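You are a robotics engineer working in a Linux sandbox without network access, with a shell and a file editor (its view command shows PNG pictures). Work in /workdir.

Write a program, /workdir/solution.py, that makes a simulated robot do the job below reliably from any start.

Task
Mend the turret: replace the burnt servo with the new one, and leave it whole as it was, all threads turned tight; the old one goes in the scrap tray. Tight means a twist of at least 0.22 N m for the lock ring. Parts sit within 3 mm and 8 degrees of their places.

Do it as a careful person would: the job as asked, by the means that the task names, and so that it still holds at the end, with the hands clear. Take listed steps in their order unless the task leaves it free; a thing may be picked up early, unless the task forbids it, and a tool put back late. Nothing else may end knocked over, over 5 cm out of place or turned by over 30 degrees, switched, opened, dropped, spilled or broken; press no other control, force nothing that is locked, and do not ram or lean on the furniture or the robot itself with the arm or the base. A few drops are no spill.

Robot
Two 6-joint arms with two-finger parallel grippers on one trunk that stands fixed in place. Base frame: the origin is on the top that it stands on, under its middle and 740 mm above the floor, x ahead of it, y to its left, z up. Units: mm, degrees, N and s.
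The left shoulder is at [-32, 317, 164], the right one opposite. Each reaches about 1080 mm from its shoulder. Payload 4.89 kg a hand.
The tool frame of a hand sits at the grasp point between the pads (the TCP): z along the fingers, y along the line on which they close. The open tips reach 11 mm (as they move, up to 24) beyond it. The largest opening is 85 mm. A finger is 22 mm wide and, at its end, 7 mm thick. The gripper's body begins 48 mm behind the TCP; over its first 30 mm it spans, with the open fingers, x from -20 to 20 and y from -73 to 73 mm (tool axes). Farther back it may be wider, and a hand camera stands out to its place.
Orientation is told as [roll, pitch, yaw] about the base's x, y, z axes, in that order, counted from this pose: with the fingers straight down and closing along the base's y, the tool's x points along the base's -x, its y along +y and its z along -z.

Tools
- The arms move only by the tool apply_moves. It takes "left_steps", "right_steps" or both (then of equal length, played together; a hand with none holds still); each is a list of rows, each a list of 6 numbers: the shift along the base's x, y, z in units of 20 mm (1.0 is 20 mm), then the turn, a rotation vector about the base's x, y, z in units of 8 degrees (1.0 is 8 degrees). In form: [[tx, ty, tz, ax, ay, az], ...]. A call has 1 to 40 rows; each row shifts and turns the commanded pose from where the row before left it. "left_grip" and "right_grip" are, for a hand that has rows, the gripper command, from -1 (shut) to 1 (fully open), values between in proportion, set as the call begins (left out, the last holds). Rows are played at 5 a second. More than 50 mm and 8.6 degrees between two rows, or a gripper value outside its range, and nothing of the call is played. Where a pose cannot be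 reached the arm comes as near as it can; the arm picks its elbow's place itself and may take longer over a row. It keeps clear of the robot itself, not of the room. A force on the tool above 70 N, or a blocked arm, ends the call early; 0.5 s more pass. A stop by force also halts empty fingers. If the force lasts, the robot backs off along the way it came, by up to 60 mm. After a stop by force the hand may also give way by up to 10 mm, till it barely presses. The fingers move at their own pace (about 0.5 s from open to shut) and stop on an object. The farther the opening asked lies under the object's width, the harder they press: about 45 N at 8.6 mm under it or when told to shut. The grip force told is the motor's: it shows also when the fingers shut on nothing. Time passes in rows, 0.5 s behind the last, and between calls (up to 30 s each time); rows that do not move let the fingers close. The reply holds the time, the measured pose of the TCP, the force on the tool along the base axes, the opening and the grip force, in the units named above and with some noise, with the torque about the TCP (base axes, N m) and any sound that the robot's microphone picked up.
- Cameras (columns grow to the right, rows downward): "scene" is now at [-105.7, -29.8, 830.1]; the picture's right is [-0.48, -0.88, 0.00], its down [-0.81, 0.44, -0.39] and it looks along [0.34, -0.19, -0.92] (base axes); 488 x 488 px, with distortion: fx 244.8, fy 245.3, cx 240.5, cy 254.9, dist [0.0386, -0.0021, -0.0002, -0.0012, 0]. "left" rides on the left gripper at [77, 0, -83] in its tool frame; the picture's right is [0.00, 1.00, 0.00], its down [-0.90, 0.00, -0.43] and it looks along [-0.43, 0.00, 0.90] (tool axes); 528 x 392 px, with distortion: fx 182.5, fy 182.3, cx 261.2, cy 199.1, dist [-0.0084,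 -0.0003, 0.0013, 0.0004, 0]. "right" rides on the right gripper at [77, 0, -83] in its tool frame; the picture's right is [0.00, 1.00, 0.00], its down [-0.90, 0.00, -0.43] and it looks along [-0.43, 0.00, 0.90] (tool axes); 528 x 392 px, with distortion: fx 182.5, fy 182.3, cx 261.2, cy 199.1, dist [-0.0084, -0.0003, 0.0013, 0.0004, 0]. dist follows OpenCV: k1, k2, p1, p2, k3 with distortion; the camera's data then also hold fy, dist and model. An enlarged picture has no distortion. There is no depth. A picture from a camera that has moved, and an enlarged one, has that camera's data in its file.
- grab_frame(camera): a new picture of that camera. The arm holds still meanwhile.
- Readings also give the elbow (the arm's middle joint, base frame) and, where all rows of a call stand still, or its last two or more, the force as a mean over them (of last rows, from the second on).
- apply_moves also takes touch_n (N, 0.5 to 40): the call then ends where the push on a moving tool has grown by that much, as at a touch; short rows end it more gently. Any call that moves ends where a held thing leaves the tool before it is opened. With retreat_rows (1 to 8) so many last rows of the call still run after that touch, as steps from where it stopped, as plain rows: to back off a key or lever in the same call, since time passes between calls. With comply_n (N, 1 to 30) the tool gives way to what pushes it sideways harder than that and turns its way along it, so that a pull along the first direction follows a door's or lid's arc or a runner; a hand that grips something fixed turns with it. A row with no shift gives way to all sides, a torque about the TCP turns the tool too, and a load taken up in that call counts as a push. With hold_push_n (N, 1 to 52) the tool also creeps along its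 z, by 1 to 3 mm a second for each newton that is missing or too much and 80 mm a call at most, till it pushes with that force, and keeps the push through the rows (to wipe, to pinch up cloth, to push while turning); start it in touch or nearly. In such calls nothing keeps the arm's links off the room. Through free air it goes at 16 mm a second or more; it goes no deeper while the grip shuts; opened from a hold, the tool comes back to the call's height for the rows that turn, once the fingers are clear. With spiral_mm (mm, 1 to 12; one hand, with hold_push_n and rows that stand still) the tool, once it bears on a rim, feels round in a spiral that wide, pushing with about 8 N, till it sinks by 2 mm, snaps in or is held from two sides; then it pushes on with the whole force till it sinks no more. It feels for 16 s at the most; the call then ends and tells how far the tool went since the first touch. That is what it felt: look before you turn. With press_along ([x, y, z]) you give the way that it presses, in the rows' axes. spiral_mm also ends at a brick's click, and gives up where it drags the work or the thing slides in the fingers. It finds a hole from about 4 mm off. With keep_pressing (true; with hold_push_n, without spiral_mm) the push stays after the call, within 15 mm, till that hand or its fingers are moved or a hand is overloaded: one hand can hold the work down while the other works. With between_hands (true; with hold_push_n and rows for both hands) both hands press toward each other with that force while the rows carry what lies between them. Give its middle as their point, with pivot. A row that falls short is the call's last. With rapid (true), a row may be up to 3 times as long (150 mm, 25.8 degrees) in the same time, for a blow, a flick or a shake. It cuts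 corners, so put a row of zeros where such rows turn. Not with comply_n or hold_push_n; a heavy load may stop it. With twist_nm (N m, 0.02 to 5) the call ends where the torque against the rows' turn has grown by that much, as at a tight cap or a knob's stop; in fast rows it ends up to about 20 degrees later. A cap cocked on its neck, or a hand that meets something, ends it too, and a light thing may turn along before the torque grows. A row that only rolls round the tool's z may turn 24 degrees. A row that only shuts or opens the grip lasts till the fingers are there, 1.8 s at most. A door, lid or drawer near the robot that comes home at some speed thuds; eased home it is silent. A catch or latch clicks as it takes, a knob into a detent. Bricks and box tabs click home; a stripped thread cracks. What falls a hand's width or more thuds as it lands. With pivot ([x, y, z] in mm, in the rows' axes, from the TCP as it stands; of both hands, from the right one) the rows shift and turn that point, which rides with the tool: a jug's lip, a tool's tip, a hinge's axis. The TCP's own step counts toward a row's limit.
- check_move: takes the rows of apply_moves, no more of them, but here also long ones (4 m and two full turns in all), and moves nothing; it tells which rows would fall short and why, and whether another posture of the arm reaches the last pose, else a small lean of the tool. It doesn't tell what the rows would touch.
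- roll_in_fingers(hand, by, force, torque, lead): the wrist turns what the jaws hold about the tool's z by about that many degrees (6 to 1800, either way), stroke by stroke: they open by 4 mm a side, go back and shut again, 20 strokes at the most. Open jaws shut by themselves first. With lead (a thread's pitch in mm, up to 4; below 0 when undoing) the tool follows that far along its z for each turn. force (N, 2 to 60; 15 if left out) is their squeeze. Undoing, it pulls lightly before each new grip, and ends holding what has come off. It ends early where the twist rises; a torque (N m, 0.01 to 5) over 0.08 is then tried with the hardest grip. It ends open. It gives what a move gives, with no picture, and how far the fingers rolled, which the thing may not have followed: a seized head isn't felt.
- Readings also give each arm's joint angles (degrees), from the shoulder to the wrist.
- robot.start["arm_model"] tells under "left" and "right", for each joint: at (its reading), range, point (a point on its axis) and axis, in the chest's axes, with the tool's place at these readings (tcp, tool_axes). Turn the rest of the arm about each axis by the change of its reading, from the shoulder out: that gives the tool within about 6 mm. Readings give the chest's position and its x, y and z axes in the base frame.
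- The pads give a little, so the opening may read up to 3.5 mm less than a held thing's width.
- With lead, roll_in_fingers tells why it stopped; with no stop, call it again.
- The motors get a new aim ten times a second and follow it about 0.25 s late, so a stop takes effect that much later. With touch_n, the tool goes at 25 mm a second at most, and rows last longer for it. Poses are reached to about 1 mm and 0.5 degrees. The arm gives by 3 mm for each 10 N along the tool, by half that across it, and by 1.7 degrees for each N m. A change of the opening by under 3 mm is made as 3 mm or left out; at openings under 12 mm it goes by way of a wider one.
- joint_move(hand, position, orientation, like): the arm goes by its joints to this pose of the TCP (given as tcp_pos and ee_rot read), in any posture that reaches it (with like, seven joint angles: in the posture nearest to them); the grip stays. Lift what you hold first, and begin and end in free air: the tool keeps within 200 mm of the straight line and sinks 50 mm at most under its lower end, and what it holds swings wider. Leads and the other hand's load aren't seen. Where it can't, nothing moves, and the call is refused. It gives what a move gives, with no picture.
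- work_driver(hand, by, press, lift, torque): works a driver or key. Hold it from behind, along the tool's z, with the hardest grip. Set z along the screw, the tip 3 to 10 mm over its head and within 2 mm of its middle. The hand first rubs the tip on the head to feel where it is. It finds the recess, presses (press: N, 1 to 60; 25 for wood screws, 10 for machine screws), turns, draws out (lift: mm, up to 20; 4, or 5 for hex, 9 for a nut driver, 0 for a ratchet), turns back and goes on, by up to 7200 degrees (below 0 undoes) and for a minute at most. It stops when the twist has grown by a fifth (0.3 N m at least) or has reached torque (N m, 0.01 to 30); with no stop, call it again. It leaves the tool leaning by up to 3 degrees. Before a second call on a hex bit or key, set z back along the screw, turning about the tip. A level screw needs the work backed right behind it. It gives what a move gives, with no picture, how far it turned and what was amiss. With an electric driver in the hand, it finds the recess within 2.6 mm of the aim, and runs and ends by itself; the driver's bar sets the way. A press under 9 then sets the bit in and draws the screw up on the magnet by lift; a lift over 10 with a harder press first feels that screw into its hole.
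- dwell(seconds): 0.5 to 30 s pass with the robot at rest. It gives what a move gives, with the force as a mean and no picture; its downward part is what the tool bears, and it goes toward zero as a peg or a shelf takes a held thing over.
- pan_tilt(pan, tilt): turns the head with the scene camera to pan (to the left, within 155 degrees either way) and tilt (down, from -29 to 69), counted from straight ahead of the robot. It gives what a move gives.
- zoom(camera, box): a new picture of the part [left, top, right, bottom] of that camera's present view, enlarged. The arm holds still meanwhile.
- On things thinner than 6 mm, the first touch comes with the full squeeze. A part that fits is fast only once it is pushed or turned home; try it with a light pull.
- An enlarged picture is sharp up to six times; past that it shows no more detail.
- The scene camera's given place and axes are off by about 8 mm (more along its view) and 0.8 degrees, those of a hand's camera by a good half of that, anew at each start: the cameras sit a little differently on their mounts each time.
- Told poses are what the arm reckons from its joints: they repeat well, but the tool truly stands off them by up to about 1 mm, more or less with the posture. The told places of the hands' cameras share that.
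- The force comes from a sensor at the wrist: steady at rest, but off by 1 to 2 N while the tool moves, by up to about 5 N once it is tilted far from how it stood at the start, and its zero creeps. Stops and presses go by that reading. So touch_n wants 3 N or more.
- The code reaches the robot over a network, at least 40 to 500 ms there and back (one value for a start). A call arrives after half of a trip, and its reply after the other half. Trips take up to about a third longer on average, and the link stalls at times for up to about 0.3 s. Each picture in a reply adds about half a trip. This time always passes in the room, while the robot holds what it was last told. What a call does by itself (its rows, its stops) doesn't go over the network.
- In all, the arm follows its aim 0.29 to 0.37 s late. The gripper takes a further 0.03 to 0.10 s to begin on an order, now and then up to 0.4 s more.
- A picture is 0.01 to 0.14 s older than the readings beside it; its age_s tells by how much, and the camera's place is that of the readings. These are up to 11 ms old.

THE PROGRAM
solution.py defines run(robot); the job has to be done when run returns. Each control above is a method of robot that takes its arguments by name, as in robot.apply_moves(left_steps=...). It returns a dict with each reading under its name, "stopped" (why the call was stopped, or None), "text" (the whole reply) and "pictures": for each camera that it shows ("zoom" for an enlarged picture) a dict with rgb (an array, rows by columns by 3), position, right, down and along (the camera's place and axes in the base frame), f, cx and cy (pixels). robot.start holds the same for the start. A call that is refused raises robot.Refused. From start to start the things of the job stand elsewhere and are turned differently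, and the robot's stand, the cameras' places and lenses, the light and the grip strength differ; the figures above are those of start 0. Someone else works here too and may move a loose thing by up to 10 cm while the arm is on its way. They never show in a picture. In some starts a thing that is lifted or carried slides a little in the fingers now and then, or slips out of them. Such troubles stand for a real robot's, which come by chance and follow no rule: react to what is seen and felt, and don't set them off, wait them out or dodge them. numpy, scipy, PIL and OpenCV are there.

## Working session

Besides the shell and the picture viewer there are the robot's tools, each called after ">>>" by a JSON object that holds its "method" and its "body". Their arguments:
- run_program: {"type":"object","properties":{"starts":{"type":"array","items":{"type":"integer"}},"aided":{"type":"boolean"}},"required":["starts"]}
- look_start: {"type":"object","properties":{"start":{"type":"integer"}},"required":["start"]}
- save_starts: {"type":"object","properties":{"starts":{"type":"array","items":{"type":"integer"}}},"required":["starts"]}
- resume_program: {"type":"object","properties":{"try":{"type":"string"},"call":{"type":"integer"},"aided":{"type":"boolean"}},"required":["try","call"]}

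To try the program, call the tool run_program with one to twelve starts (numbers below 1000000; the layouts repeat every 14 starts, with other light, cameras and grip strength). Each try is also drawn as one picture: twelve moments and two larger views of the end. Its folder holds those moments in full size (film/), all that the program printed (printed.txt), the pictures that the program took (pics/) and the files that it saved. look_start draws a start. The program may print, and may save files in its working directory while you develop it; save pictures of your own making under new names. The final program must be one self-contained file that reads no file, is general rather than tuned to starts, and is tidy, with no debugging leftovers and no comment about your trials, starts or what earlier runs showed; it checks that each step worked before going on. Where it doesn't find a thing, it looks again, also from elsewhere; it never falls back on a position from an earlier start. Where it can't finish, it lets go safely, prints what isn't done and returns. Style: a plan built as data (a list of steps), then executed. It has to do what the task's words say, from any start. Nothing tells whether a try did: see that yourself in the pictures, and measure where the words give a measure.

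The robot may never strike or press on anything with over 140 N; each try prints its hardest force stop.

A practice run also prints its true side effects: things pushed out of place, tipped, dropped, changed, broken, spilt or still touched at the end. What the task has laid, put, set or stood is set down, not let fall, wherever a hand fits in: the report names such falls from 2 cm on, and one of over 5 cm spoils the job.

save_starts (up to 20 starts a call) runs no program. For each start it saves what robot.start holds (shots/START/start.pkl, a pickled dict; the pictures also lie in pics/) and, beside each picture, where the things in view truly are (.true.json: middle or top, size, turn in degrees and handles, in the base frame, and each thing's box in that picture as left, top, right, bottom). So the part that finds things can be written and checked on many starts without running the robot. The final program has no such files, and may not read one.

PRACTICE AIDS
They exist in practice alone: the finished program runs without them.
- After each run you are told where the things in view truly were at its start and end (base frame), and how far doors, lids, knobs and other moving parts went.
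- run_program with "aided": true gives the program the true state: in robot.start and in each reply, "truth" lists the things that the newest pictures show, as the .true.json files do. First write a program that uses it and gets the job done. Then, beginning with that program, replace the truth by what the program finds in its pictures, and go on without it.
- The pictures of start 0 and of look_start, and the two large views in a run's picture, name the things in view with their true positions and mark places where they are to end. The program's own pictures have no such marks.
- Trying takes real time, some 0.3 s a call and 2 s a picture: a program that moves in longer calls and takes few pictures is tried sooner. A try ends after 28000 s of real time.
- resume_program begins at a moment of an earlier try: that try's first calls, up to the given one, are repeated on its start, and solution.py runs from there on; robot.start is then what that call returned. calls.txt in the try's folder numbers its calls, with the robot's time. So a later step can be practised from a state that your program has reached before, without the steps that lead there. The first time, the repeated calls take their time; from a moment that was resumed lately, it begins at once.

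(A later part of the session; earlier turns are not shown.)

View /tmp/m.png

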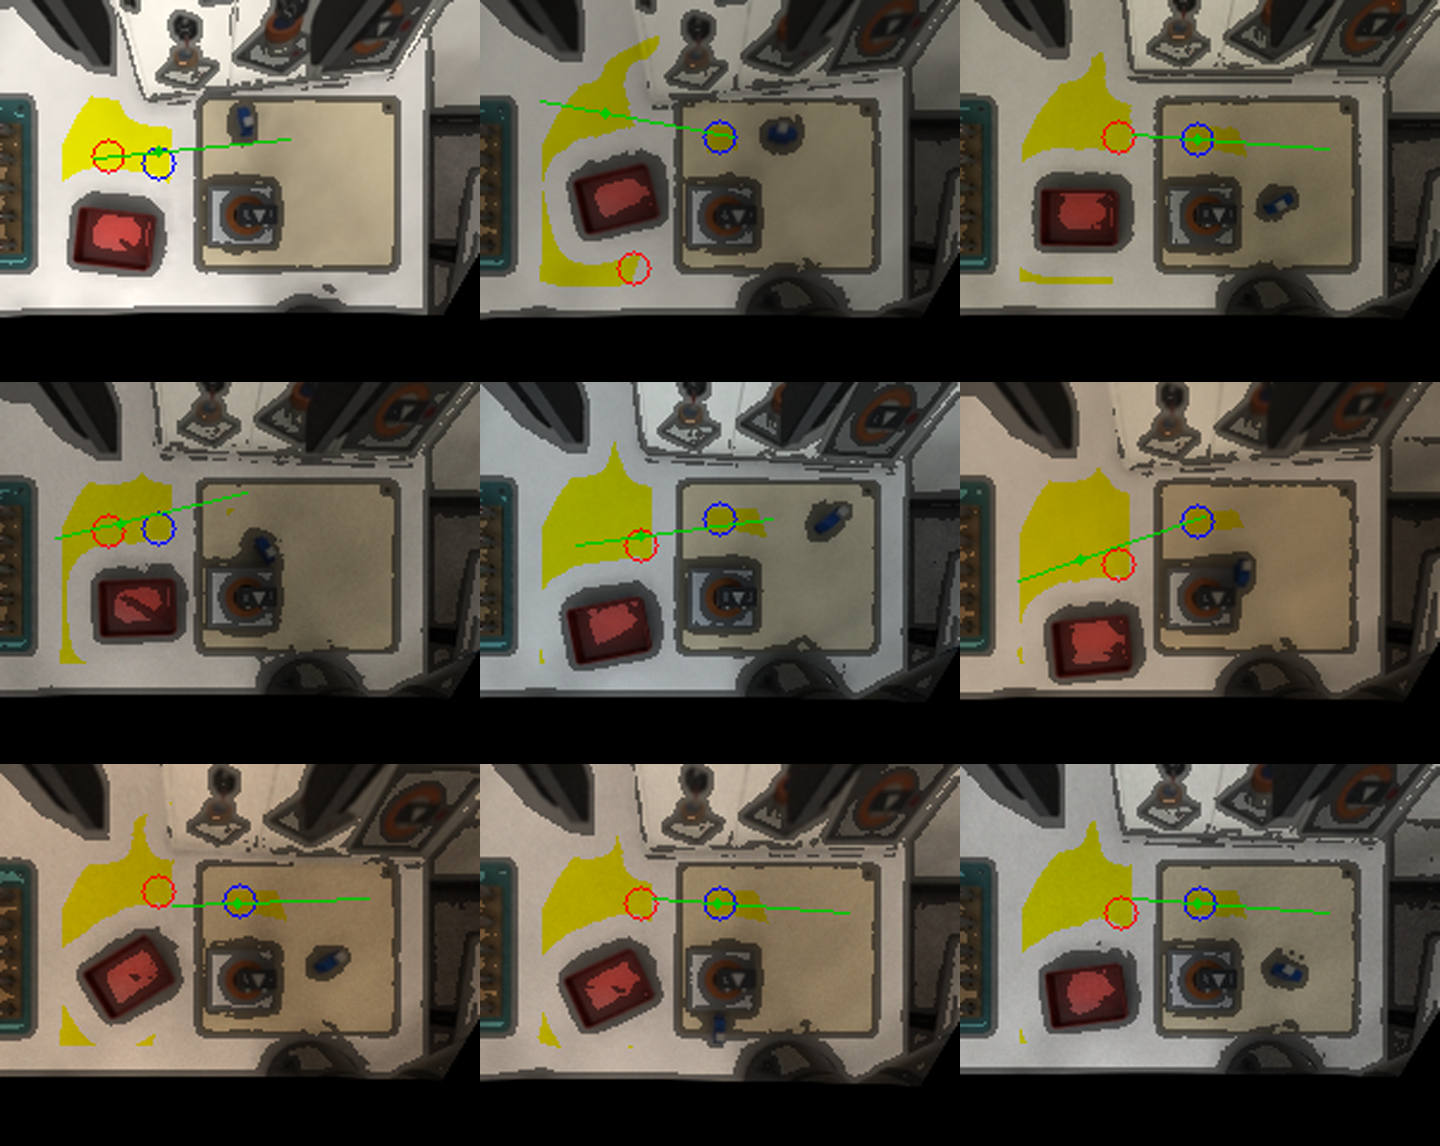

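```bash
cd /workdir && ls dev dev/src runs | head -100 && wc dev/src/*.py && cat dev/build.sh
```

```text
dev:
aided.py
base.py
build.sh
bundle.pkl
bundle.py
clean.py
data.py
debug.py
mont.py
mounts.pkl
show.py
src
t0.py
t1.py
t2.py
t3.py
t4.py
t5.py
t6.py
v0.py

dev/src:
1_vision.py
2_arm.py
3_job.py

runs:
002_start1
003_start0
004_start0
005_start0
006_start0
007_start0
008_start0
009_start0
010_start0
011_start0
012_start0
013_start0
014_start0
015_start1
015_start5
016_start2
016_start3
016_start4
016_start5
016_start6
016_start7
016_start8
016_start9
017_start3
018_start1
018_start8
019_start8
020_start1
020_start8
021_start1
021_start8
  427  2698 20561 dev/src/1_vision.py
  159   764  6980 dev/src/2_arm.py
  662  3600 32418 dev/src/3_job.py
 1248  7062 59959 total
#!/bin/bash
cd /workdir; cat dev/src/1_vision.py dev/src/2_arm.py dev/src/3_job.py > dev/clean.py
cat dev/clean.py "$@" > solution.py; python -c "import ast;ast.parse(open('solution.py').read())"; python -m pyflakes dev/clean.py 2>/dev/null; wc dev/clean.py
```

```bash
cd /workdir && cat dev/src/1_vision.py
```

```text
"""Mends the turret: head off, lock ring off, burnt servo to the scrap tray, new servo in, ring and head on again.

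The left arm does the work. Its hand camera finds each part by fitting a model of the part to the picture.
Lengths are in mm, angles in degrees, forces in N. A pose is a 4 x 4 matrix in the robot's base frame.
"""
import contextlib
import itertools
from collections import Counter, namedtuple

import cv2
import numpy as np
from scipy.spatial.transform import Rotation


class Setback(Exception):
    """Something did not go as meant; the step has to begin again with a fresh look."""


# ---------------------------------------------------------------- geometry

X, Y, Z = np.eye(3)
inv = np.linalg.inv
norm = np.linalg.norm


def turn(axis, degrees):
    return Rotation.from_rotvec(np.asarray(axis, float) * degrees, degrees=True).as_matrix()


def frame(position=(0, 0, 0), rotation=np.eye(3)):
    pose = np.eye(4)
    pose[:3, :3], pose[:3, 3] = rotation, position
    return pose


def apply(pose, points):
    return points @ pose[:3, :3].T + pose[:3, 3]


def nudge(pose, step, pivot=np.zeros(3)):
    """The pose shifted by step[:3] and turned by step[3:] about a point of its own."""
    rotation = turn(step[3:], 1) @ pose[:3, :3]
    return frame(apply(pose, pivot) + step[:3] - rotation @ pivot, rotation)


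def heading(vector):
    return np.degrees(np.arctan2(vector[1], vector[0]))


def toward(degrees):
    return turn(Z, degrees) @ X


def wrap(degrees):
    return (degrees + 180) % 360 - 180


def angle_between(first, second):
    return np.degrees(np.arccos(np.clip(first @ second, -1, 1)))


def sides(polygon):
    """Outward unit normals and offsets of the edges of a convex polygon."""
    normals = (np.roll(polygon, -1, 0) - polygon)[:, ::-1] * [1, -1]
    normals /= norm(normals, axis=1)[:, None] + 1e-9
    return normals, (polygon * normals).sum(1)


def hull(points):
    return cv2.convexHull(points[:, :2].astype(np.float32), returnPoints=False)[:, 0]


def gap_to(corners, points):
    """Seen from above, about how far the points are outside the convex body with these corners."""
    ways = np.array([toward(angle)[:2] for angle in range(0, 360, 15)]).T
    return (points[..., :2] @ ways - (corners[:, :2] @ ways).max(0)).max(-1)


# ---------------------------------------------------------------- the parts

# A convex piece of a part. shade: 1 has the part's colour, 0 has not, 0.5 may look either way.
# face: the way in which the piece stands out from the part's body.
Solid = namedtuple("Solid", "points shade face", defaults=(1.0, np.zeros(3)))


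def block(x, y, z, rounding=0.0):
    low, high = np.array([x, y, z], float).T
    signs = np.array(list(itertools.product((-1, 1), repeat=3)))
    corners = (low + high) / 2 + signs * ((high - low) / 2 - rounding)
    if not rounding:
        return corners
    ways = np.array(list(itertools.product((0, 1), repeat=3))[1:])
    return (corners[:, None] + rounding * signs[:, None] * ways / norm(ways, axis=1)[:, None]).reshape(-1, 3)


def drum(ends, y, z, radius):
    return np.array([[x, y, z] + turn(X, angle) @ Y * radius for x in ends for angle in range(0, 360, 18)])


def tube(inner, outer, z):
    return [Solid(np.array([toward(angle) * radius + height * Z
                            for angle in (start - 0.2, start + 15.2) for radius in (inner, outer) for height in z]))
            for start in range(0, 360, 15)]


def servo_solids():
    cap = np.vstack([block((1.8, 14.2), (-6.2, 6.2), (34.6, 42)), block((3.8, 12.2), (-4.2, 4.2), (44, 44))])
    labels = [Solid(block((-13.2, 13.2), (8 * side, 8 * side), (2.6, 17.1)), 0.5, side * Y) for side in (-1, 1)]
    return [Solid(block((-16, 16), (-8, 8), (0, 31.4), 1)), Solid(block((-23, 23), (-7, 7), (19.5, 21.3))),
            Solid(block((2, 14), (-6, 6), (28.4, 37.6), 3)), Solid(cap, 0.0, Z)] + labels


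def head_solids():
    solids = [Solid(block((-12.8, 12.8), (-24, 24), (6, 34), 2.6)), Solid(block((-12.8, 12.8), (-12.4, 12.4), (0, 7))),
              Solid(np.array([[-10.9, 0, 34], [5.9, 8.4, 34], [5.9, -8.4, 34]]), 0.0, Z)]
    for y in (-11, 11):
        solids += [Solid(drum((-12.8, -16.3), y, 20.5, 8.4), 0.5, -X), Solid(drum((-16.3,), y, 20.5, 8.4), 0.0, -X),
                   Solid(drum((-16.3,), y, 20.5, 6.8), 1.0, -X)]
    return solids


def tray_solids():
    def rim(x, y):
        foot, lip = np.array([53.0 * x, 38.0 * y, 0]), np.array([60.0 * x, 45.0 * y, 26])
        return [corner - 5 * cut for corner in (foot, lip) for cut in (x * X, y * Y)]

    corners = [rim(1, 1), rim(-1, 1), rim(-1, -1), rim(1, -1)]
    walls = [Solid(np.array(corners[i - 1] + corners[i])) for i in range(4)]
    return [Solid(block((-53, 53), (-38, 38), (0, TRAY_FLOOR)))] + walls


class Part:
    """A thing's shape in its own frame: upright, with the origin under its middle.

    faces are the sides that can lie uppermost, front is the side from which the camera judges it best,
    and neck is the height at which it is gripped when it stands.
    """

    def __init__(self, name, colour, solids, faces=(Z, -Z, X, -X, Y, -Y), front=X, neck=None):
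        self.name, self.colour, self.solids, self.faces, self.front = name, colour, solids, faces, front
        self.points = np.vstack([solid.points for solid in solids])
        self.middle = self.points[:, 2].max() / 2 * Z
        self.size = norm(np.ptp(self.points, axis=0))
        self.neck = self.middle if neck is None else neck * Z

    def centre(self, pose):
        return apply(pose, self.middle)

    def bottom(self, pose):
        return apply(pose, self.points)[:, 2].min()

    def rests(self, place, level):
        """The ways in which the part can lie at a place, on something at that level."""
        for face in self.faces:
            lying = Rotation.align_vectors([Z], [face])[0].as_matrix()
            for yaw in [0] if self is RING and face[2] else range(0, 360, 15):
                pose = frame(rotation=turn(Z, yaw) @ lying)
                yield frame([*(place - self.centre(pose))[:2], level - self.bottom(pose)]) @ pose


MAT_LEVEL, TRAY_FLOOR, PLATE_TOP, BOSS_TOP = 2.0, 4.0, 7.0, 46.0
SCORCH = Solid(block((-12, 0), (-5, 5), (31.4, 33)), 0.3, Z)
HEAD = Part("scanner head", "dark", head_solids(), front=-X)
RING = Part("lock ring", "orange", tube(18.9, 29.2, (10, 14)) + tube(26, 29.2, (0, 10)), faces=(Z, -Z, X))
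NEW = Part("new servo", "blue", servo_solids(), neck=33.0)
BURNT = Part("burnt servo", "dark", servo_solids() + [SCORCH], neck=33.0)
TRAY = Part("scrap tray", "red", tray_solids(), faces=(Z,))
MOUNT = Part("turret mount", None, [Solid(block((-48, 48), (-48, 48), (0, PLATE_TOP)))] + tube(20, 25, (0, BOSS_TOP)))
SEAT_LEVEL = {HEAD: 58.0, RING: 35.1, NEW: 22.5, BURNT: 22.5}
SHAFT_OFFSET, THREAD_PITCH, THREAD_LENGTH = 8.0, 2.5, 7.5
CAMERA_BODY = block((55, 100), (-25, 25), (-105, -65))


def fingertip(opening):
    """How far the tips reach beyond the TCP."""
    return np.interp(opening, [16, 48, 59, 70, 85], [24.4, 21.4, 19.2, 16.4, 11])


def gripper_solids(opening):
    """The gripper with a small margin, in the tool frame."""
    half, tip = opening / 2, fingertip(opening)
    finger = np.vstack([block((-12, 12), (half - 1, half + 8), (tip + 1, tip + 1)),
                        block((-12.5, 12.5), (half - 1, half + 17), (tip - 14, tip - 40))])
    links = np.vstack([block((-15, 15), (half + 2, half + 21), (tip - 33, tip - 40)),
                       block((-21, 21), (5, half + 36), (-48, -70))])
    return ([Solid(points * [1, side, 1]) for points in (finger, links) for side in (1, -1)]
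            + [Solid(block((-21, 21), (-40, 40), (-48, -78)))])


# ---------------------------------------------------------------- pictures

class View:
    """One picture of the hand camera. Its methods take poses and points in the camera's frame."""

    def __init__(self, picture, mounting, tool, opening):
        self.rgb, self.tints = picture["rgb"], {}
        self.tool, self.pose = tool, tool @ mounting
        self.focal = np.array([picture["f"], picture.get("fy", picture["f"])])
        self.centre = np.array([picture["cx"], picture["cy"]])
        self.distortion = picture.get("dist", np.zeros(5))
        self.clear = 1 - self.draw(gripper_solids(opening), inv(mounting))

    def project(self, points):
        x, y = (points[..., :2] / np.maximum(points[..., 2:], 1)).T
        k1, k2, p1, p2 = self.distortion[:4]
        r2 = np.minimum(x * x + y * y, 6)
        radial = 1 + k1 * r2 + k2 * r2 * r2
        bent = [x * radial + 2 * p1 * x * y + p2 * (r2 + 2 * x * x), y * radial + p1 * (r2 + 2 * y * y) + 2 * p2 * x * y]
        return np.array(bent).T * self.focal + self.centre

    def tint(self, colour):
        """How much each pixel has of a colour, from 0 to 1."""
        if colour not in self.tints:
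            r, g, b = cv2.split(cv2.GaussianBlur(self.rgb.astype(np.float32), (0, 0), 0.8) + 4)
            bright = np.maximum(np.maximum(r, g), b)
            red = ((r - g) / (r + g) - abs(g - b) / (g + b)) / 0.4
            value = {"red": red,
                     "blue": (b - r) / (b + r) / 0.6,
                     "orange": np.minimum((g - b) / (g + b), (r - g) / (r + g)) / 0.3,
                     "dark": np.log(np.percentile(bright, 80) / bright) / 1.5 * np.clip(1.4 - 2 * red, 0, 1)}[colour]
            self.tints[colour] = np.clip(value, 0, 1).astype(np.float32)
        return self.tints[colour]

    def outlines(self, solids, pose):
        """Each solid's outline, as model points and as pixels, from the back to the front."""
        eye = inv(pose)[:3, 3]
        order = [(i + 1) * np.sign(eye @ solid.face - (solid.points @ solid.face).min())
                 for i, solid in enumerate(solids)]
        for solid in (solids[i] for i in np.argsort(order, kind="stable")):
            pixels = self.project(apply(pose, solid.points))
            corners = hull(pixels)
            if len(corners) > 2:
                yield solid.points[corners], pixels[corners], solid.shade

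    def draw(self, solids, pose):
        image = np.zeros(self.rgb.shape[:2], np.float32)
        for _, pixels, shade in self.outlines(solids, pose):
            cv2.fillConvexPoly(image, np.round(pixels * 16).astype(np.int32), shade, shift=4)
        return image

    def contour(self, part, pose):
        """Model points where the part's colour begins, and the picture's direction into that colour."""
        outlines = list(self.outlines(part.solids, pose))
        points, normals = [np.zeros((0, 3))], [np.zeros((0, 2))]
        for corners, pixels, _ in outlines:
            lengths = norm(np.roll(pixels, -1, 0) - pixels, axis=1)
            ends = np.cumsum(lengths)
            stations = np.arange(2, min(ends[-1], 3000), 4.0)
            edge = np.searchsorted(ends, stations)
            left = ((ends[edge] - stations) / lengths[edge])[:, None]
            points.append(corners[edge] * left + np.roll(corners, -1, 0)[edge] * (1 - left))
            normals.append(sides(pixels)[0][edge])
        points, normals = np.vstack(points), np.vstack(normals)
        probes = self.project(apply(pose, points)) + 0.3 * np.array([normals, -normals])
        shades = np.zeros(probes.shape[:2])
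        for _, pixels, shade in outlines:
            outward, offsets = sides(pixels)
            shades[(probes @ outward.T <= offsets).all(2)] = shade
        step = shades[0] - shades[1]
        return points[abs(step) > 0.9], (normals * step[:, None])[abs(step) > 0.9]

    def match(self, part, pose, reach):
        """Pairs contour points with the picture's edges within reach; also counts the points that no finger hides."""
        points, normals = self.contour(part, pose)
        if not len(points):
            return points, normals, np.zeros(0), 0
        pixels = self.project(apply(pose, points))
        offsets = np.arange(-reach - 1.5, reach + 1.6, 0.5)
        lines = (pixels[:, None] + offsets[:, None] * normals[:, None]).astype(np.float32)
        tint = cv2.remap(self.tint(part.colour), lines, None, cv2.INTER_LINEAR, borderMode=cv2.BORDER_REPLICATE)
        clear = cv2.remap(self.clear, lines, None, cv2.INTER_NEAREST)
        clear, offsets = clear[:, 4:] * clear[:, :-4], offsets[2:-2]
        rise = (tint[:, 4:] - tint[:, :-4]) * clear
        best = (rise * np.exp(-(offsets / reach) ** 2 / 2))[:, 1:-1].argmax(1) + 1
        before, peak, after = (rise[np.arange(len(best)), best + k] for k in (-1, 0, 1))
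        shift = offsets[best] + 0.25 * np.clip((before - after) / np.minimum(before - 2 * peak + after, -1e-6), -2, 2)
        in_sight = clear[:, len(offsets) // 2] > 0
        found = in_sight & (peak > 0.08)
        outside = ((pixels < 0) | (pixels > self.clear.shape[::-1])).any(1)
        count = max((in_sight | outside).sum(), 0.5 * len(points))
        return points[found], normals[found], ((pixels * normals).sum(1) + shift)[found], count

    def likeness(self, part, poses, reach):
        """For each pose: how like the picture the part looks, and the shift in pixels at which it does."""
        shrink, pad = 2, reach // 2 + 8
        height, width = np.array(self.clear.shape) // shrink

        def small(image):
            return np.pad(cv2.resize(image[:height * shrink, :width * shrink], (width, height),
                                     interpolation=cv2.INTER_AREA), pad)

        tint = self.tint(part.colour)
        image = small(np.where(self.clear > 0, tint, np.median(tint)).astype(np.float32))
        image[::2, ::2] += 0.1  # a fine texture, so that a blank region is like nothing
        for pose in poses:
            drawn = small(self.draw(part.solids, pose))
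            x, y, w, h = cv2.boundingRect((drawn > 0).astype(np.uint8))
            if min(w, h) < 4:
                yield 0.0, np.zeros(2)
                continue
            scores = cv2.matchTemplate(image[y - pad:y + h + pad, x - pad:x + w + pad],
                                       drawn[y - 8:y + h + 8, x - 8:x + w + 8], cv2.TM_CCOEFF_NORMED)
            _, score, _, corner = cv2.minMaxLoc(scores)
            yield score, shrink * (np.array(corner) - (pad - 8.0))

    def from_above(self, image, grid):
        """The image sampled at a grid of points of the base frame; 0 where they are out of sight."""
        pixels = self.project(apply(inv(self.pose), grid)).astype(np.float32)
        return cv2.remap(image, pixels, None, cv2.INTER_LINEAR)


# ---------------------------------------------------------------- fitting models to pictures

Fit = namedtuple("Fit", "pose quality")
GOOD_FIT = 0.6
ON_A_LEVEL = (20, 20, 1.5, 0, 0, 20)
UPRIGHT = (20, 20, 20, 0, 0, 20)
ANYHOW = (20, 20, 20, 20, 20, 20)


def solve(sightings, spread, first=None, reaches=(12, 8, 4, 3, 2)):
    """Finds the unknowns x that lay the parts' contours on the pictures' edges.

    A sighting is (view, part, function from x to the part's pose in that camera's frame). spread tells how far
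    each unknown may well be from 0. Returns x and the share of the contours that lies on an edge.
    """
    x, free = np.zeros(len(spread)), np.flatnonzero(spread)
    prior = np.diag(1 / np.array(spread, float)[free] ** 2)
    for reach in reaches:
        poses = first or [place(x) for _, _, place in sightings]
        matches = [view.match(part, pose, reach) for (view, part, _), pose in zip(sightings, poses)]

        def misses(unknowns):
            return np.concatenate([(view.project(apply(place(unknowns), points)) * normals).sum(1) - edges
                                   for (view, _, place), (points, normals, edges, _) in zip(sightings, matches)])

        miss = misses(x)
        slopes = np.array([(misses(x + step) - miss) / 0.01 for step in 0.01 * np.eye(len(x))[free]])
        for _ in range(6):
            tolerance = max(reach / 3, np.median(abs(miss))) if first and len(miss) else reach / 3
            weighted = slopes * 0.2 / (1 + (miss / tolerance) ** 2)
            x[free] -= np.linalg.solve(weighted @ slopes.T + prior, weighted @ miss + prior @ x[free])
            miss = misses(x)
        first = None
    return x, (abs(miss) < 1.5).sum() / max(1, sum(match[3] for match in matches))


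def refine(views, part, pose, spread):
    """The best pose near the given one."""
    sightings = [(view, part, lambda x, into=inv(view.pose): into @ nudge(pose, x, part.middle)) for view in views]
    x, quality = solve(sightings, spread)
    return Fit(nudge(pose, x, part.middle), quality)


def recognise(view, part, guesses, spread, reach=80):
    """The best fit that can be had from the guesses, each of which may be off by reach pixels."""
    into = inv(view.pose)
    ranked = sorted(zip(view.likeness(part, [into @ pose for pose in guesses], reach), guesses),
                    key=lambda entry: -entry[0][0])
    best, best_score, tried = Fit(guesses[0], 0.0), 0.0, Counter()
    for (likeness, shift), pose in ranked:
        way_of_lying = tuple(pose[2].round(1))
        tried[way_of_lying] += 1
        if tried[way_of_lying] > 3 or likeness < max(0.3, 0.8 * ranked[0][0][0]):
            continue
        centre = part.centre(pose)
        ray = view.pose[:3, :3] @ [*((view.project(apply(into, centre)) + shift - view.centre) / view.focal), 1]
        seen_at = view.pose[:3, 3] + ray * (centre[2] - view.pose[2, 3]) / ray[2]
        fit = refine([view], part, frame(seen_at - centre) @ pose, spread)
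        likeness = next(view.likeness(part, [into @ fit.pose], 0))[0]
        if likeness > 0.5 and fit.quality * likeness > best_score:
            best, best_score = fit, fit.quality * likeness
    return best


def calibrate(views, mounting, head):
    """Finds the camera's true mounting, and with it the head and the ring, from views all round the turret."""
    seen = [recognise(view, HEAD, [head], UPRIGHT, 60) for view in views]
    if min(fit.quality for fit in seen) < 0.4:
        raise Setback("the head does not show clearly on the turret")

    def sightings(part, pose, unknowns):
        return [(view, part, lambda x, tool=view.tool: inv(tool @ nudge(mounting, x[:6])) @ nudge(pose, x[unknowns]))
                for view in views]

    of_head, of_ring = slice(6, 12), slice(12, 18)
    spread = [4, 4, 4, 0.5, 0.5, 0.5] + [20, 20, 0, 0, 0, 20] + [5, 5, 0, 0, 0, 0]
    x, quality = solve(sightings(HEAD, head, of_head), spread,
                       [inv(view.pose) @ fit.pose for view, fit in zip(views, seen)], (3, 5, 3))
    for view in views:
        view.pose = view.tool @ nudge(mounting, x[:6])
    head = nudge(head, x[of_head])
    rings = [frame([*apply(head, SHAFT_OFFSET * way)[:2], SEAT_LEVEL[RING]]) for way in (X, Y, -X, -Y)]
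    ring = max((refine(views, RING, pose, (1, 1, 0, 0, 0, 0)) for pose in rings), key=lambda fit: fit.quality)
    if quality < GOOD_FIT or ring.quality < 0.25:
        raise Setback("the turret does not look as it should")
    poses = [inv(view.pose) @ pose for pose in (head, ring.pose) for view in views]
    x, _ = solve(sightings(HEAD, head, of_head) + sightings(RING, ring.pose, of_ring), spread, poses, (4, 4, 3, 2, 2))
    return nudge(mounting, x[:6]), nudge(head, x[of_head]), nudge(ring.pose, x[of_ring])


CELL = 4.0


def table_grid(middle, level):
    x, y = np.meshgrid(*[np.arange(-400, 401, CELL)] * 2, indexing="ij")
    return np.dstack([middle[0] + x, middle[1] + y, np.full(x.shape, level)])


def patches(view, part, middle, level):
    """Places at that level where the picture has a patch of the part's colour and size, the clearest first."""
    grid = table_grid(middle, level)
    clear = view.from_above(view.clear, grid)
    tint = view.from_above(np.clip(2 * view.tint(part.colour) - 0.8, 0, 1), grid) * clear
    sigma = part.size / 4.5 / CELL
    response = cv2.GaussianBlur(tint, (0, 0), sigma) - cv2.GaussianBlur(tint, (0, 0), 2.5 * sigma)
    peaks = (response == cv2.dilate(response, np.ones((11, 11)))) & (response > 0.04)
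    return list(grid[peaks][np.argsort(-response[peaks])])


def open_ground(view, middle):
    """A grid on the table and, for each of its points, the distance to anything that is not plain table or mat."""
    grid = table_grid(middle, 0.0)
    image = cv2.GaussianBlur(np.log(view.from_above(view.rgb.astype(np.float32), grid) + 10), (0, 0), 1)
    contrast = cv2.morphologyEx(image, cv2.MORPH_GRADIENT, np.ones((3, 3))).max(2)
    plain = (contrast < 0.09) & (view.from_above(view.clear, grid) > 0.9)
    return grid, CELL * cv2.distanceTransform(np.pad(plain, 1).astype(np.uint8), cv2.DIST_L2, 5)[1:-1, 1:-1]
```

```bash
cd /workdir && cat dev/src/2_arm.py; cat dev/debug.py
```

```text
# ---------------------------------------------------------------- an arm

HAND_DOWN = np.diag([-1.0, 1.0, -1.0])
STILL = [0.0] * 6
WIDEST, WRIST_LIMIT = 85.0, 162.0


def tool_pose(position, yaw, tilt=0.0, roll=0.0):
    """tilt is about the line on which the fingers close; below 0 it lowers the camera's side."""
    return frame(position, Rotation.from_euler("xyz", [roll, tilt, yaw], degrees=True).as_matrix() @ HAND_DOWN)


def tool_angles(tool):
    """yaw, tilt and roll of a tool pose."""
    return Rotation.from_matrix(tool[:3, :3] @ HAND_DOWN).as_euler("xyz", degrees=True)[::-1]


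def at_height(pose, height):
    return frame((height - pose[2, 3]) * Z) @ pose


def rows_through(poses):
    return [[*(after[:3, 3] - before[:3, 3]) / 20,
             *Rotation.from_matrix(after[:3, :3] @ before[:3, :3].T).as_rotvec(degrees=True) / 8]
            for before, after in zip(poses, poses[1:])]


class Arm:
    def __init__(self, robot, side):
        self.robot, self.side, self.reading = robot, side, dict(robot.start)
        self.base = (np.array(robot.start["arm_model"][side]["point"][0]) + robot.start["chest position"]) * [1, 1, 0]
        self.is_shut, self.held_width, self.unloaded = False, None, np.zeros(2)

    def read(self, name):
        return np.array(self.reading[f"{self.side}_{name}"], float)

    @property
    def pose(self):
        return tool_pose(self.read("tcp_pos"), *self.read("ee_rot")[::-1])

    @property
    def opening(self):
        return float(self.read("grip_width"))

    @property
    def wrist(self):
        return self.read("joint angles")[-1]

    @property
    def pull(self):
        """The force with which the load hangs on the tool."""
        return self.unloaded[0] - self.read("wrist_force")[2]

    @property
    def twist(self):
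        """The torque with which the load resists a clockwise turn."""
        return self.read("wrist_torque")[2] - self.unloaded[1]

    def tare(self):
        self.play([STILL] * 2)
        self.unloaded = np.array([self.read("wrist_force")[2], self.read("wrist_torque")[2]])

    def swing_to(self, position):
        return wrap(heading(position - self.base) - heading(self.read("tcp_pos") - self.base))

    def wrist_at(self, tool):
        """About where the last joint will stand at a tool pose."""
        return wrap(self.wrist + tool_angles(tool)[0] - tool_angles(self.pose)[0] - self.swing_to(tool[:3, 3]))

    def yaw_for(self, position, wrist):
        return tool_angles(self.pose)[0] + wrist - self.wrist + self.swing_to(position)

    def way_to(self, tool, pace):
        """Poses along a straight line, at most pace apart, turning the way that the wrist allows."""
        start, angles = self.read("tcp_pos"), tool_angles(self.pose)
        shift, change = tool[:3, 3] - start, tool_angles(tool) - angles
        change[0] = self.yaw_for(tool[:3, 3], self.wrist_at(tool)) - angles[0]
        count = int(max(norm(shift) / pace, abs(change).sum() / 8)) + 1
        return [tool_pose(start + share * shift, *(angles + share * change)) for share in np.linspace(0, 1, count + 1)]

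    def reaches(self, *tools):
        if max(abs(self.wrist_at(tool)) for tool in tools) > WRIST_LIMIT:
            return False
        way = self.way_to(at_height(tools[0], max(tools[0][2, 3], self.pose[2, 3])), 40)
        rows = rows_through([way[0], way[len(way) // 2], way[-1], *tools])
        return "fall short" not in self.robot.check_move(**{f"{self.side}_steps": rows})["text"]

    def play(self, rows, opening=None, **options):
        """Plays rows, and tells whether a force or a twist ended them. A load that is gone is a setback."""
        if opening is not None:
            options[f"{self.side}_grip"], self.is_shut = min(opening, WIDEST) / WIDEST * 2 - 1, opening == 0
        for first in range(0, len(rows), 40):
            self.reading.update(self.robot.apply_moves(**{f"{self.side}_steps": rows[first:first + 40]}, **options))
            if self.reading["stopped"]:
                break
        stopped = self.reading["stopped"] or ""
        if "left the tool" in stopped:
            self.reading.update(self.robot.apply_moves(**{f"{self.side}_steps": [STILL] * 3}))
        if self.held_width and self.opening < self.held_width - 6:
            self.held_width = None
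            raise Setback("the part slipped out of the fingers")
        return bool(stopped) and "left the tool" not in stopped

    def move(self, tool, pace=30.0, within=2.0, opening=None):
        for _ in range(4):
            if self.play(rows_through(self.way_to(tool, pace)) + [STILL], opening):
                raise Setback("the arm met something on its way")
            miss = norm(self.pose[:3, 3] - tool[:3, 3]) + 30 * norm(self.pose[:3, :3] - tool[:3, :3])
            if miss < within:
                return
        if miss > 5:
            raise Setback("a pose is out of reach")

    def rise_to(self, height, pace=20.0):
        if self.pose[2, 3] < height - 2:
            self.move(at_height(self.pose, height), pace, within=4)

    def travel(self, tool, pace=30.0, **options):
        """Up to the pose's height if need be, then across."""
        self.rise_to(tool[2, 3])
        self.move(tool, pace, **options)

    def feel(self, rise, force, pace=1.5):
        """Moves slowly up or down, and tells whether it met that force."""
        count = int(abs(rise) / pace) + 1
        return self.play([[0, 0, rise / count / 20, 0, 0, 0]] * count, touch_n=force)

    def feel_round(self):
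        """Presses lightly and feels round for the way in."""
        self.play([STILL] * 3, hold_push_n=10, spiral_mm=3)

    def spin(self, degrees, rise=0.0, pace=12.0, **options):
        """Turns the upright tool about its own axis."""
        count = int(abs(degrees) / pace) + 1
        return self.play([[0, 0, rise / count / 20, 0, 0, degrees / count / 8]] * count + [STILL] * 2, **options)

    def open_to(self, opening):
        self.held_width = None
        self.play([STILL] * 3, opening)

    def close_on(self, width):
        self.play([STILL] * 4, 0.0)
        if abs(self.opening - width) > 4.5:
            raise Setback("the fingers did not close on the part as they should")
        self.held_width = self.opening

    def swing_back(self):
        """Swings round its base to behind the robot, stretching out so that its elbow leaves the table's side."""
        self.rise_to(295)
        start, yaw, joint = self.read("tcp_pos") - self.base, tool_angles(self.pose)[0], self.read("joint angles")[0]
        way = []
        for share in np.linspace(0, 1, 41):
            angle = share * (-164 - joint)
            radius = np.interp(share, [1 / 3, 1], [norm(start[:2]), 640])
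            way.append(tool_pose(self.base + radius * toward(heading(start) + angle) + start[2] * Z, yaw + angle))
        if self.play(rows_through(way)) or self.read("joint angles")[0] > -140:
            raise Setback("the idle arm did not get out of the way")


# ================= dev only
import pickle, time, traceback
np.set_printoptions(precision=1, suppress=True, linewidth=200)
LOG, TRUTH, J = [], {}, []
def now(): return '%5.0f' % J[0].arm.reading['time']
def take_truth(r):
    t = r.get('truth') or []
    if isinstance(t, dict): t = t.get('things', t)
    for x in t:
        if x['name'] in ('new servo', 'burnt servo', 'scanner head', 'lock ring', 'red scrap tray'):
            TRUTH[x['name'].replace('red ', '')] = x
def err(part, pose):
    t = TRUTH.get(part.name)
    if not t: return ''
    c = apply(pose, part.middle - (1.7 * X if part is HEAD else 0))
    return 'err %s tyaw %s ttilt %s' % (c - t['centre'], t['yaw'], t['tilt'])
def desc(part, pose): return '%s %s yaw %.0f up %s' % (part.name, part.centre(pose), heading(pose[:3, 0]), (pose[2, :3] * 10).round() / 10)
class Spy:
    def __init__(s, r): s.r = r
    def __getattr__(s, n):
        a = getattr(s.r, n)
        if n in ('start', 'Refused'): return a
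        def call(**kw):
            r = a(**kw); take_truth(r)
            if n == 'apply_moves' and (kw.get('spiral_mm') or r['stopped'] and not any(k in r['stopped'] for k in ('as much as was asked', 'torque grew'))):
                print(now(), '   STOP', [l for l in r['text'].split('\n') if not l.startswith(('time', 'left_', 'right_', 'chest', 'head pan'))], r['left_wrist_force'], r['left_tcp_pos'])
            return r
        return call
def wrap_method(cls, name, after):
    f = getattr(cls, name)
    def g(s, *a, **k):
        r = f(s, *a, **k); after(s, r, *a, **k); return r
    setattr(cls, name, g)
def keep_view(s, v, reply, name):
    p = dict(reply['pictures'][name]); p['rgb'] = cv2.imencode('.png', p['rgb'])[1]
    v.n = len(LOG); LOG.append(dict(pic=p, tool=v.tool, w=s.arm.opening, mount=s.mounting, truth=dict(TRUTH), fits=[]))
wrap_method(Scout, 'view_of', keep_view)
_rec, _ref = recognise, refine
DEPTH = [0]
def recognise(view, part, *a, **k):
    DEPTH[0] += 1; f = _rec(view, part, *a, **k); DEPTH[0] -= 1
    LOG[view.n]['fits'].append((part.name, f.pose, f.quality)); view.q = getattr(view, 'q', []) + [round(float(f.quality), 2)]; return f
def refine(views, part, *a, **k):
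    f = _ref(views, part, *a, **k)
    if not DEPTH[0]:
        for v in views: LOG[v.n]['fits'].append((part.name, f.pose, f.quality))
    return f
def lastq(): return '#%d q%s' % (len(LOG) - 1, [round(float(f[2]), 2) for f in LOG[-1]['fits']])
wrap_method(Scout, 'sight', lambda s, r, part, place, levels, *a: print(now(), '  sight', lastq(), part.name + ' none at %s' % place if r[1] is None else desc(part, r[1]) + ' ' + err(part, r[1])))
wrap_method(Handler, 'pick', lambda s, r, part, grasp, **k: print(now(), ' PICK', lastq(), part.name, np.array(grasp[:2], float), 'w', s.arm.opening, err(part, s.arm.pose @ s.in_hand)))
wrap_method(Handler, 'look_in_hand', lambda s, r: print(now(), '  inhand', lastq(), s.held.centre(s.in_hand), err(s.held, s.arm.pose @ s.in_hand)))
wrap_method(Handler, 'free_spot', lambda s, r: print(now(), '  spot', r))
wrap_method(Handler, 'free_lane', lambda s, r, part: print(now(), '  lane', r))
wrap_method(Scout, 'inspect_seat', lambda s, r, part: print(now(), ' SEATED', lastq(), (s.where[part] - s.seats[part])[:3, 3], err(part, s.where[part])))
wrap_method(Job, 'insert', lambda s, r, part, level, yaws: print(now(), '  inserted gap %.1f' % (part.bottom(s.arm.pose @ s.in_hand) - level), s.arm.read('wrist_force'), TRUTH.get(part.name, {}).get('centre')))
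wrap_method(Job, 'find_turret', lambda s, r: print(now(), ' TURRET', s.middle, desc(HEAD, s.seats[HEAD]), err(HEAD, s.seats[HEAD]), err(RING, s.seats[RING])))
wrap_method(Arm, 'spin', lambda s, r, degrees, *a, **k: degrees == -2 and print('%.2f' % s.twist, end=' ') or abs(degrees) > 100 and s.is_shut and print(now(), '  stroke', r, 'wrist', s.wrist, 'z %.1f pull %.1f twist %.2f' % (s.pose[2, 3], s.pull, s.twist), 'F', s.read('wrist_force'), TRUTH.get('lock ring', {}).get('centre')))
wrap_method(Job, 'tighten', lambda s, r: print())
_init = Job.__init__
def _new_init(s, robot): _init(s, robot); J.append(s)
Job.__init__ = _new_init
_carry_out = carry_out
def carry_out(job, step):
    print(now(), '==', step.purpose); return _carry_out(job, step)
ATTEMPTS = 3
_run = run
def run(robot):
    t = time.time(); take_truth(robot.start)
    try: _run(Spy(robot))
    except Exception: print(traceback.format_exc())
    pickle.dump(LOG, open('log.pkl', 'wb')); print('real %.0f' % (time.time() - t), now())
```

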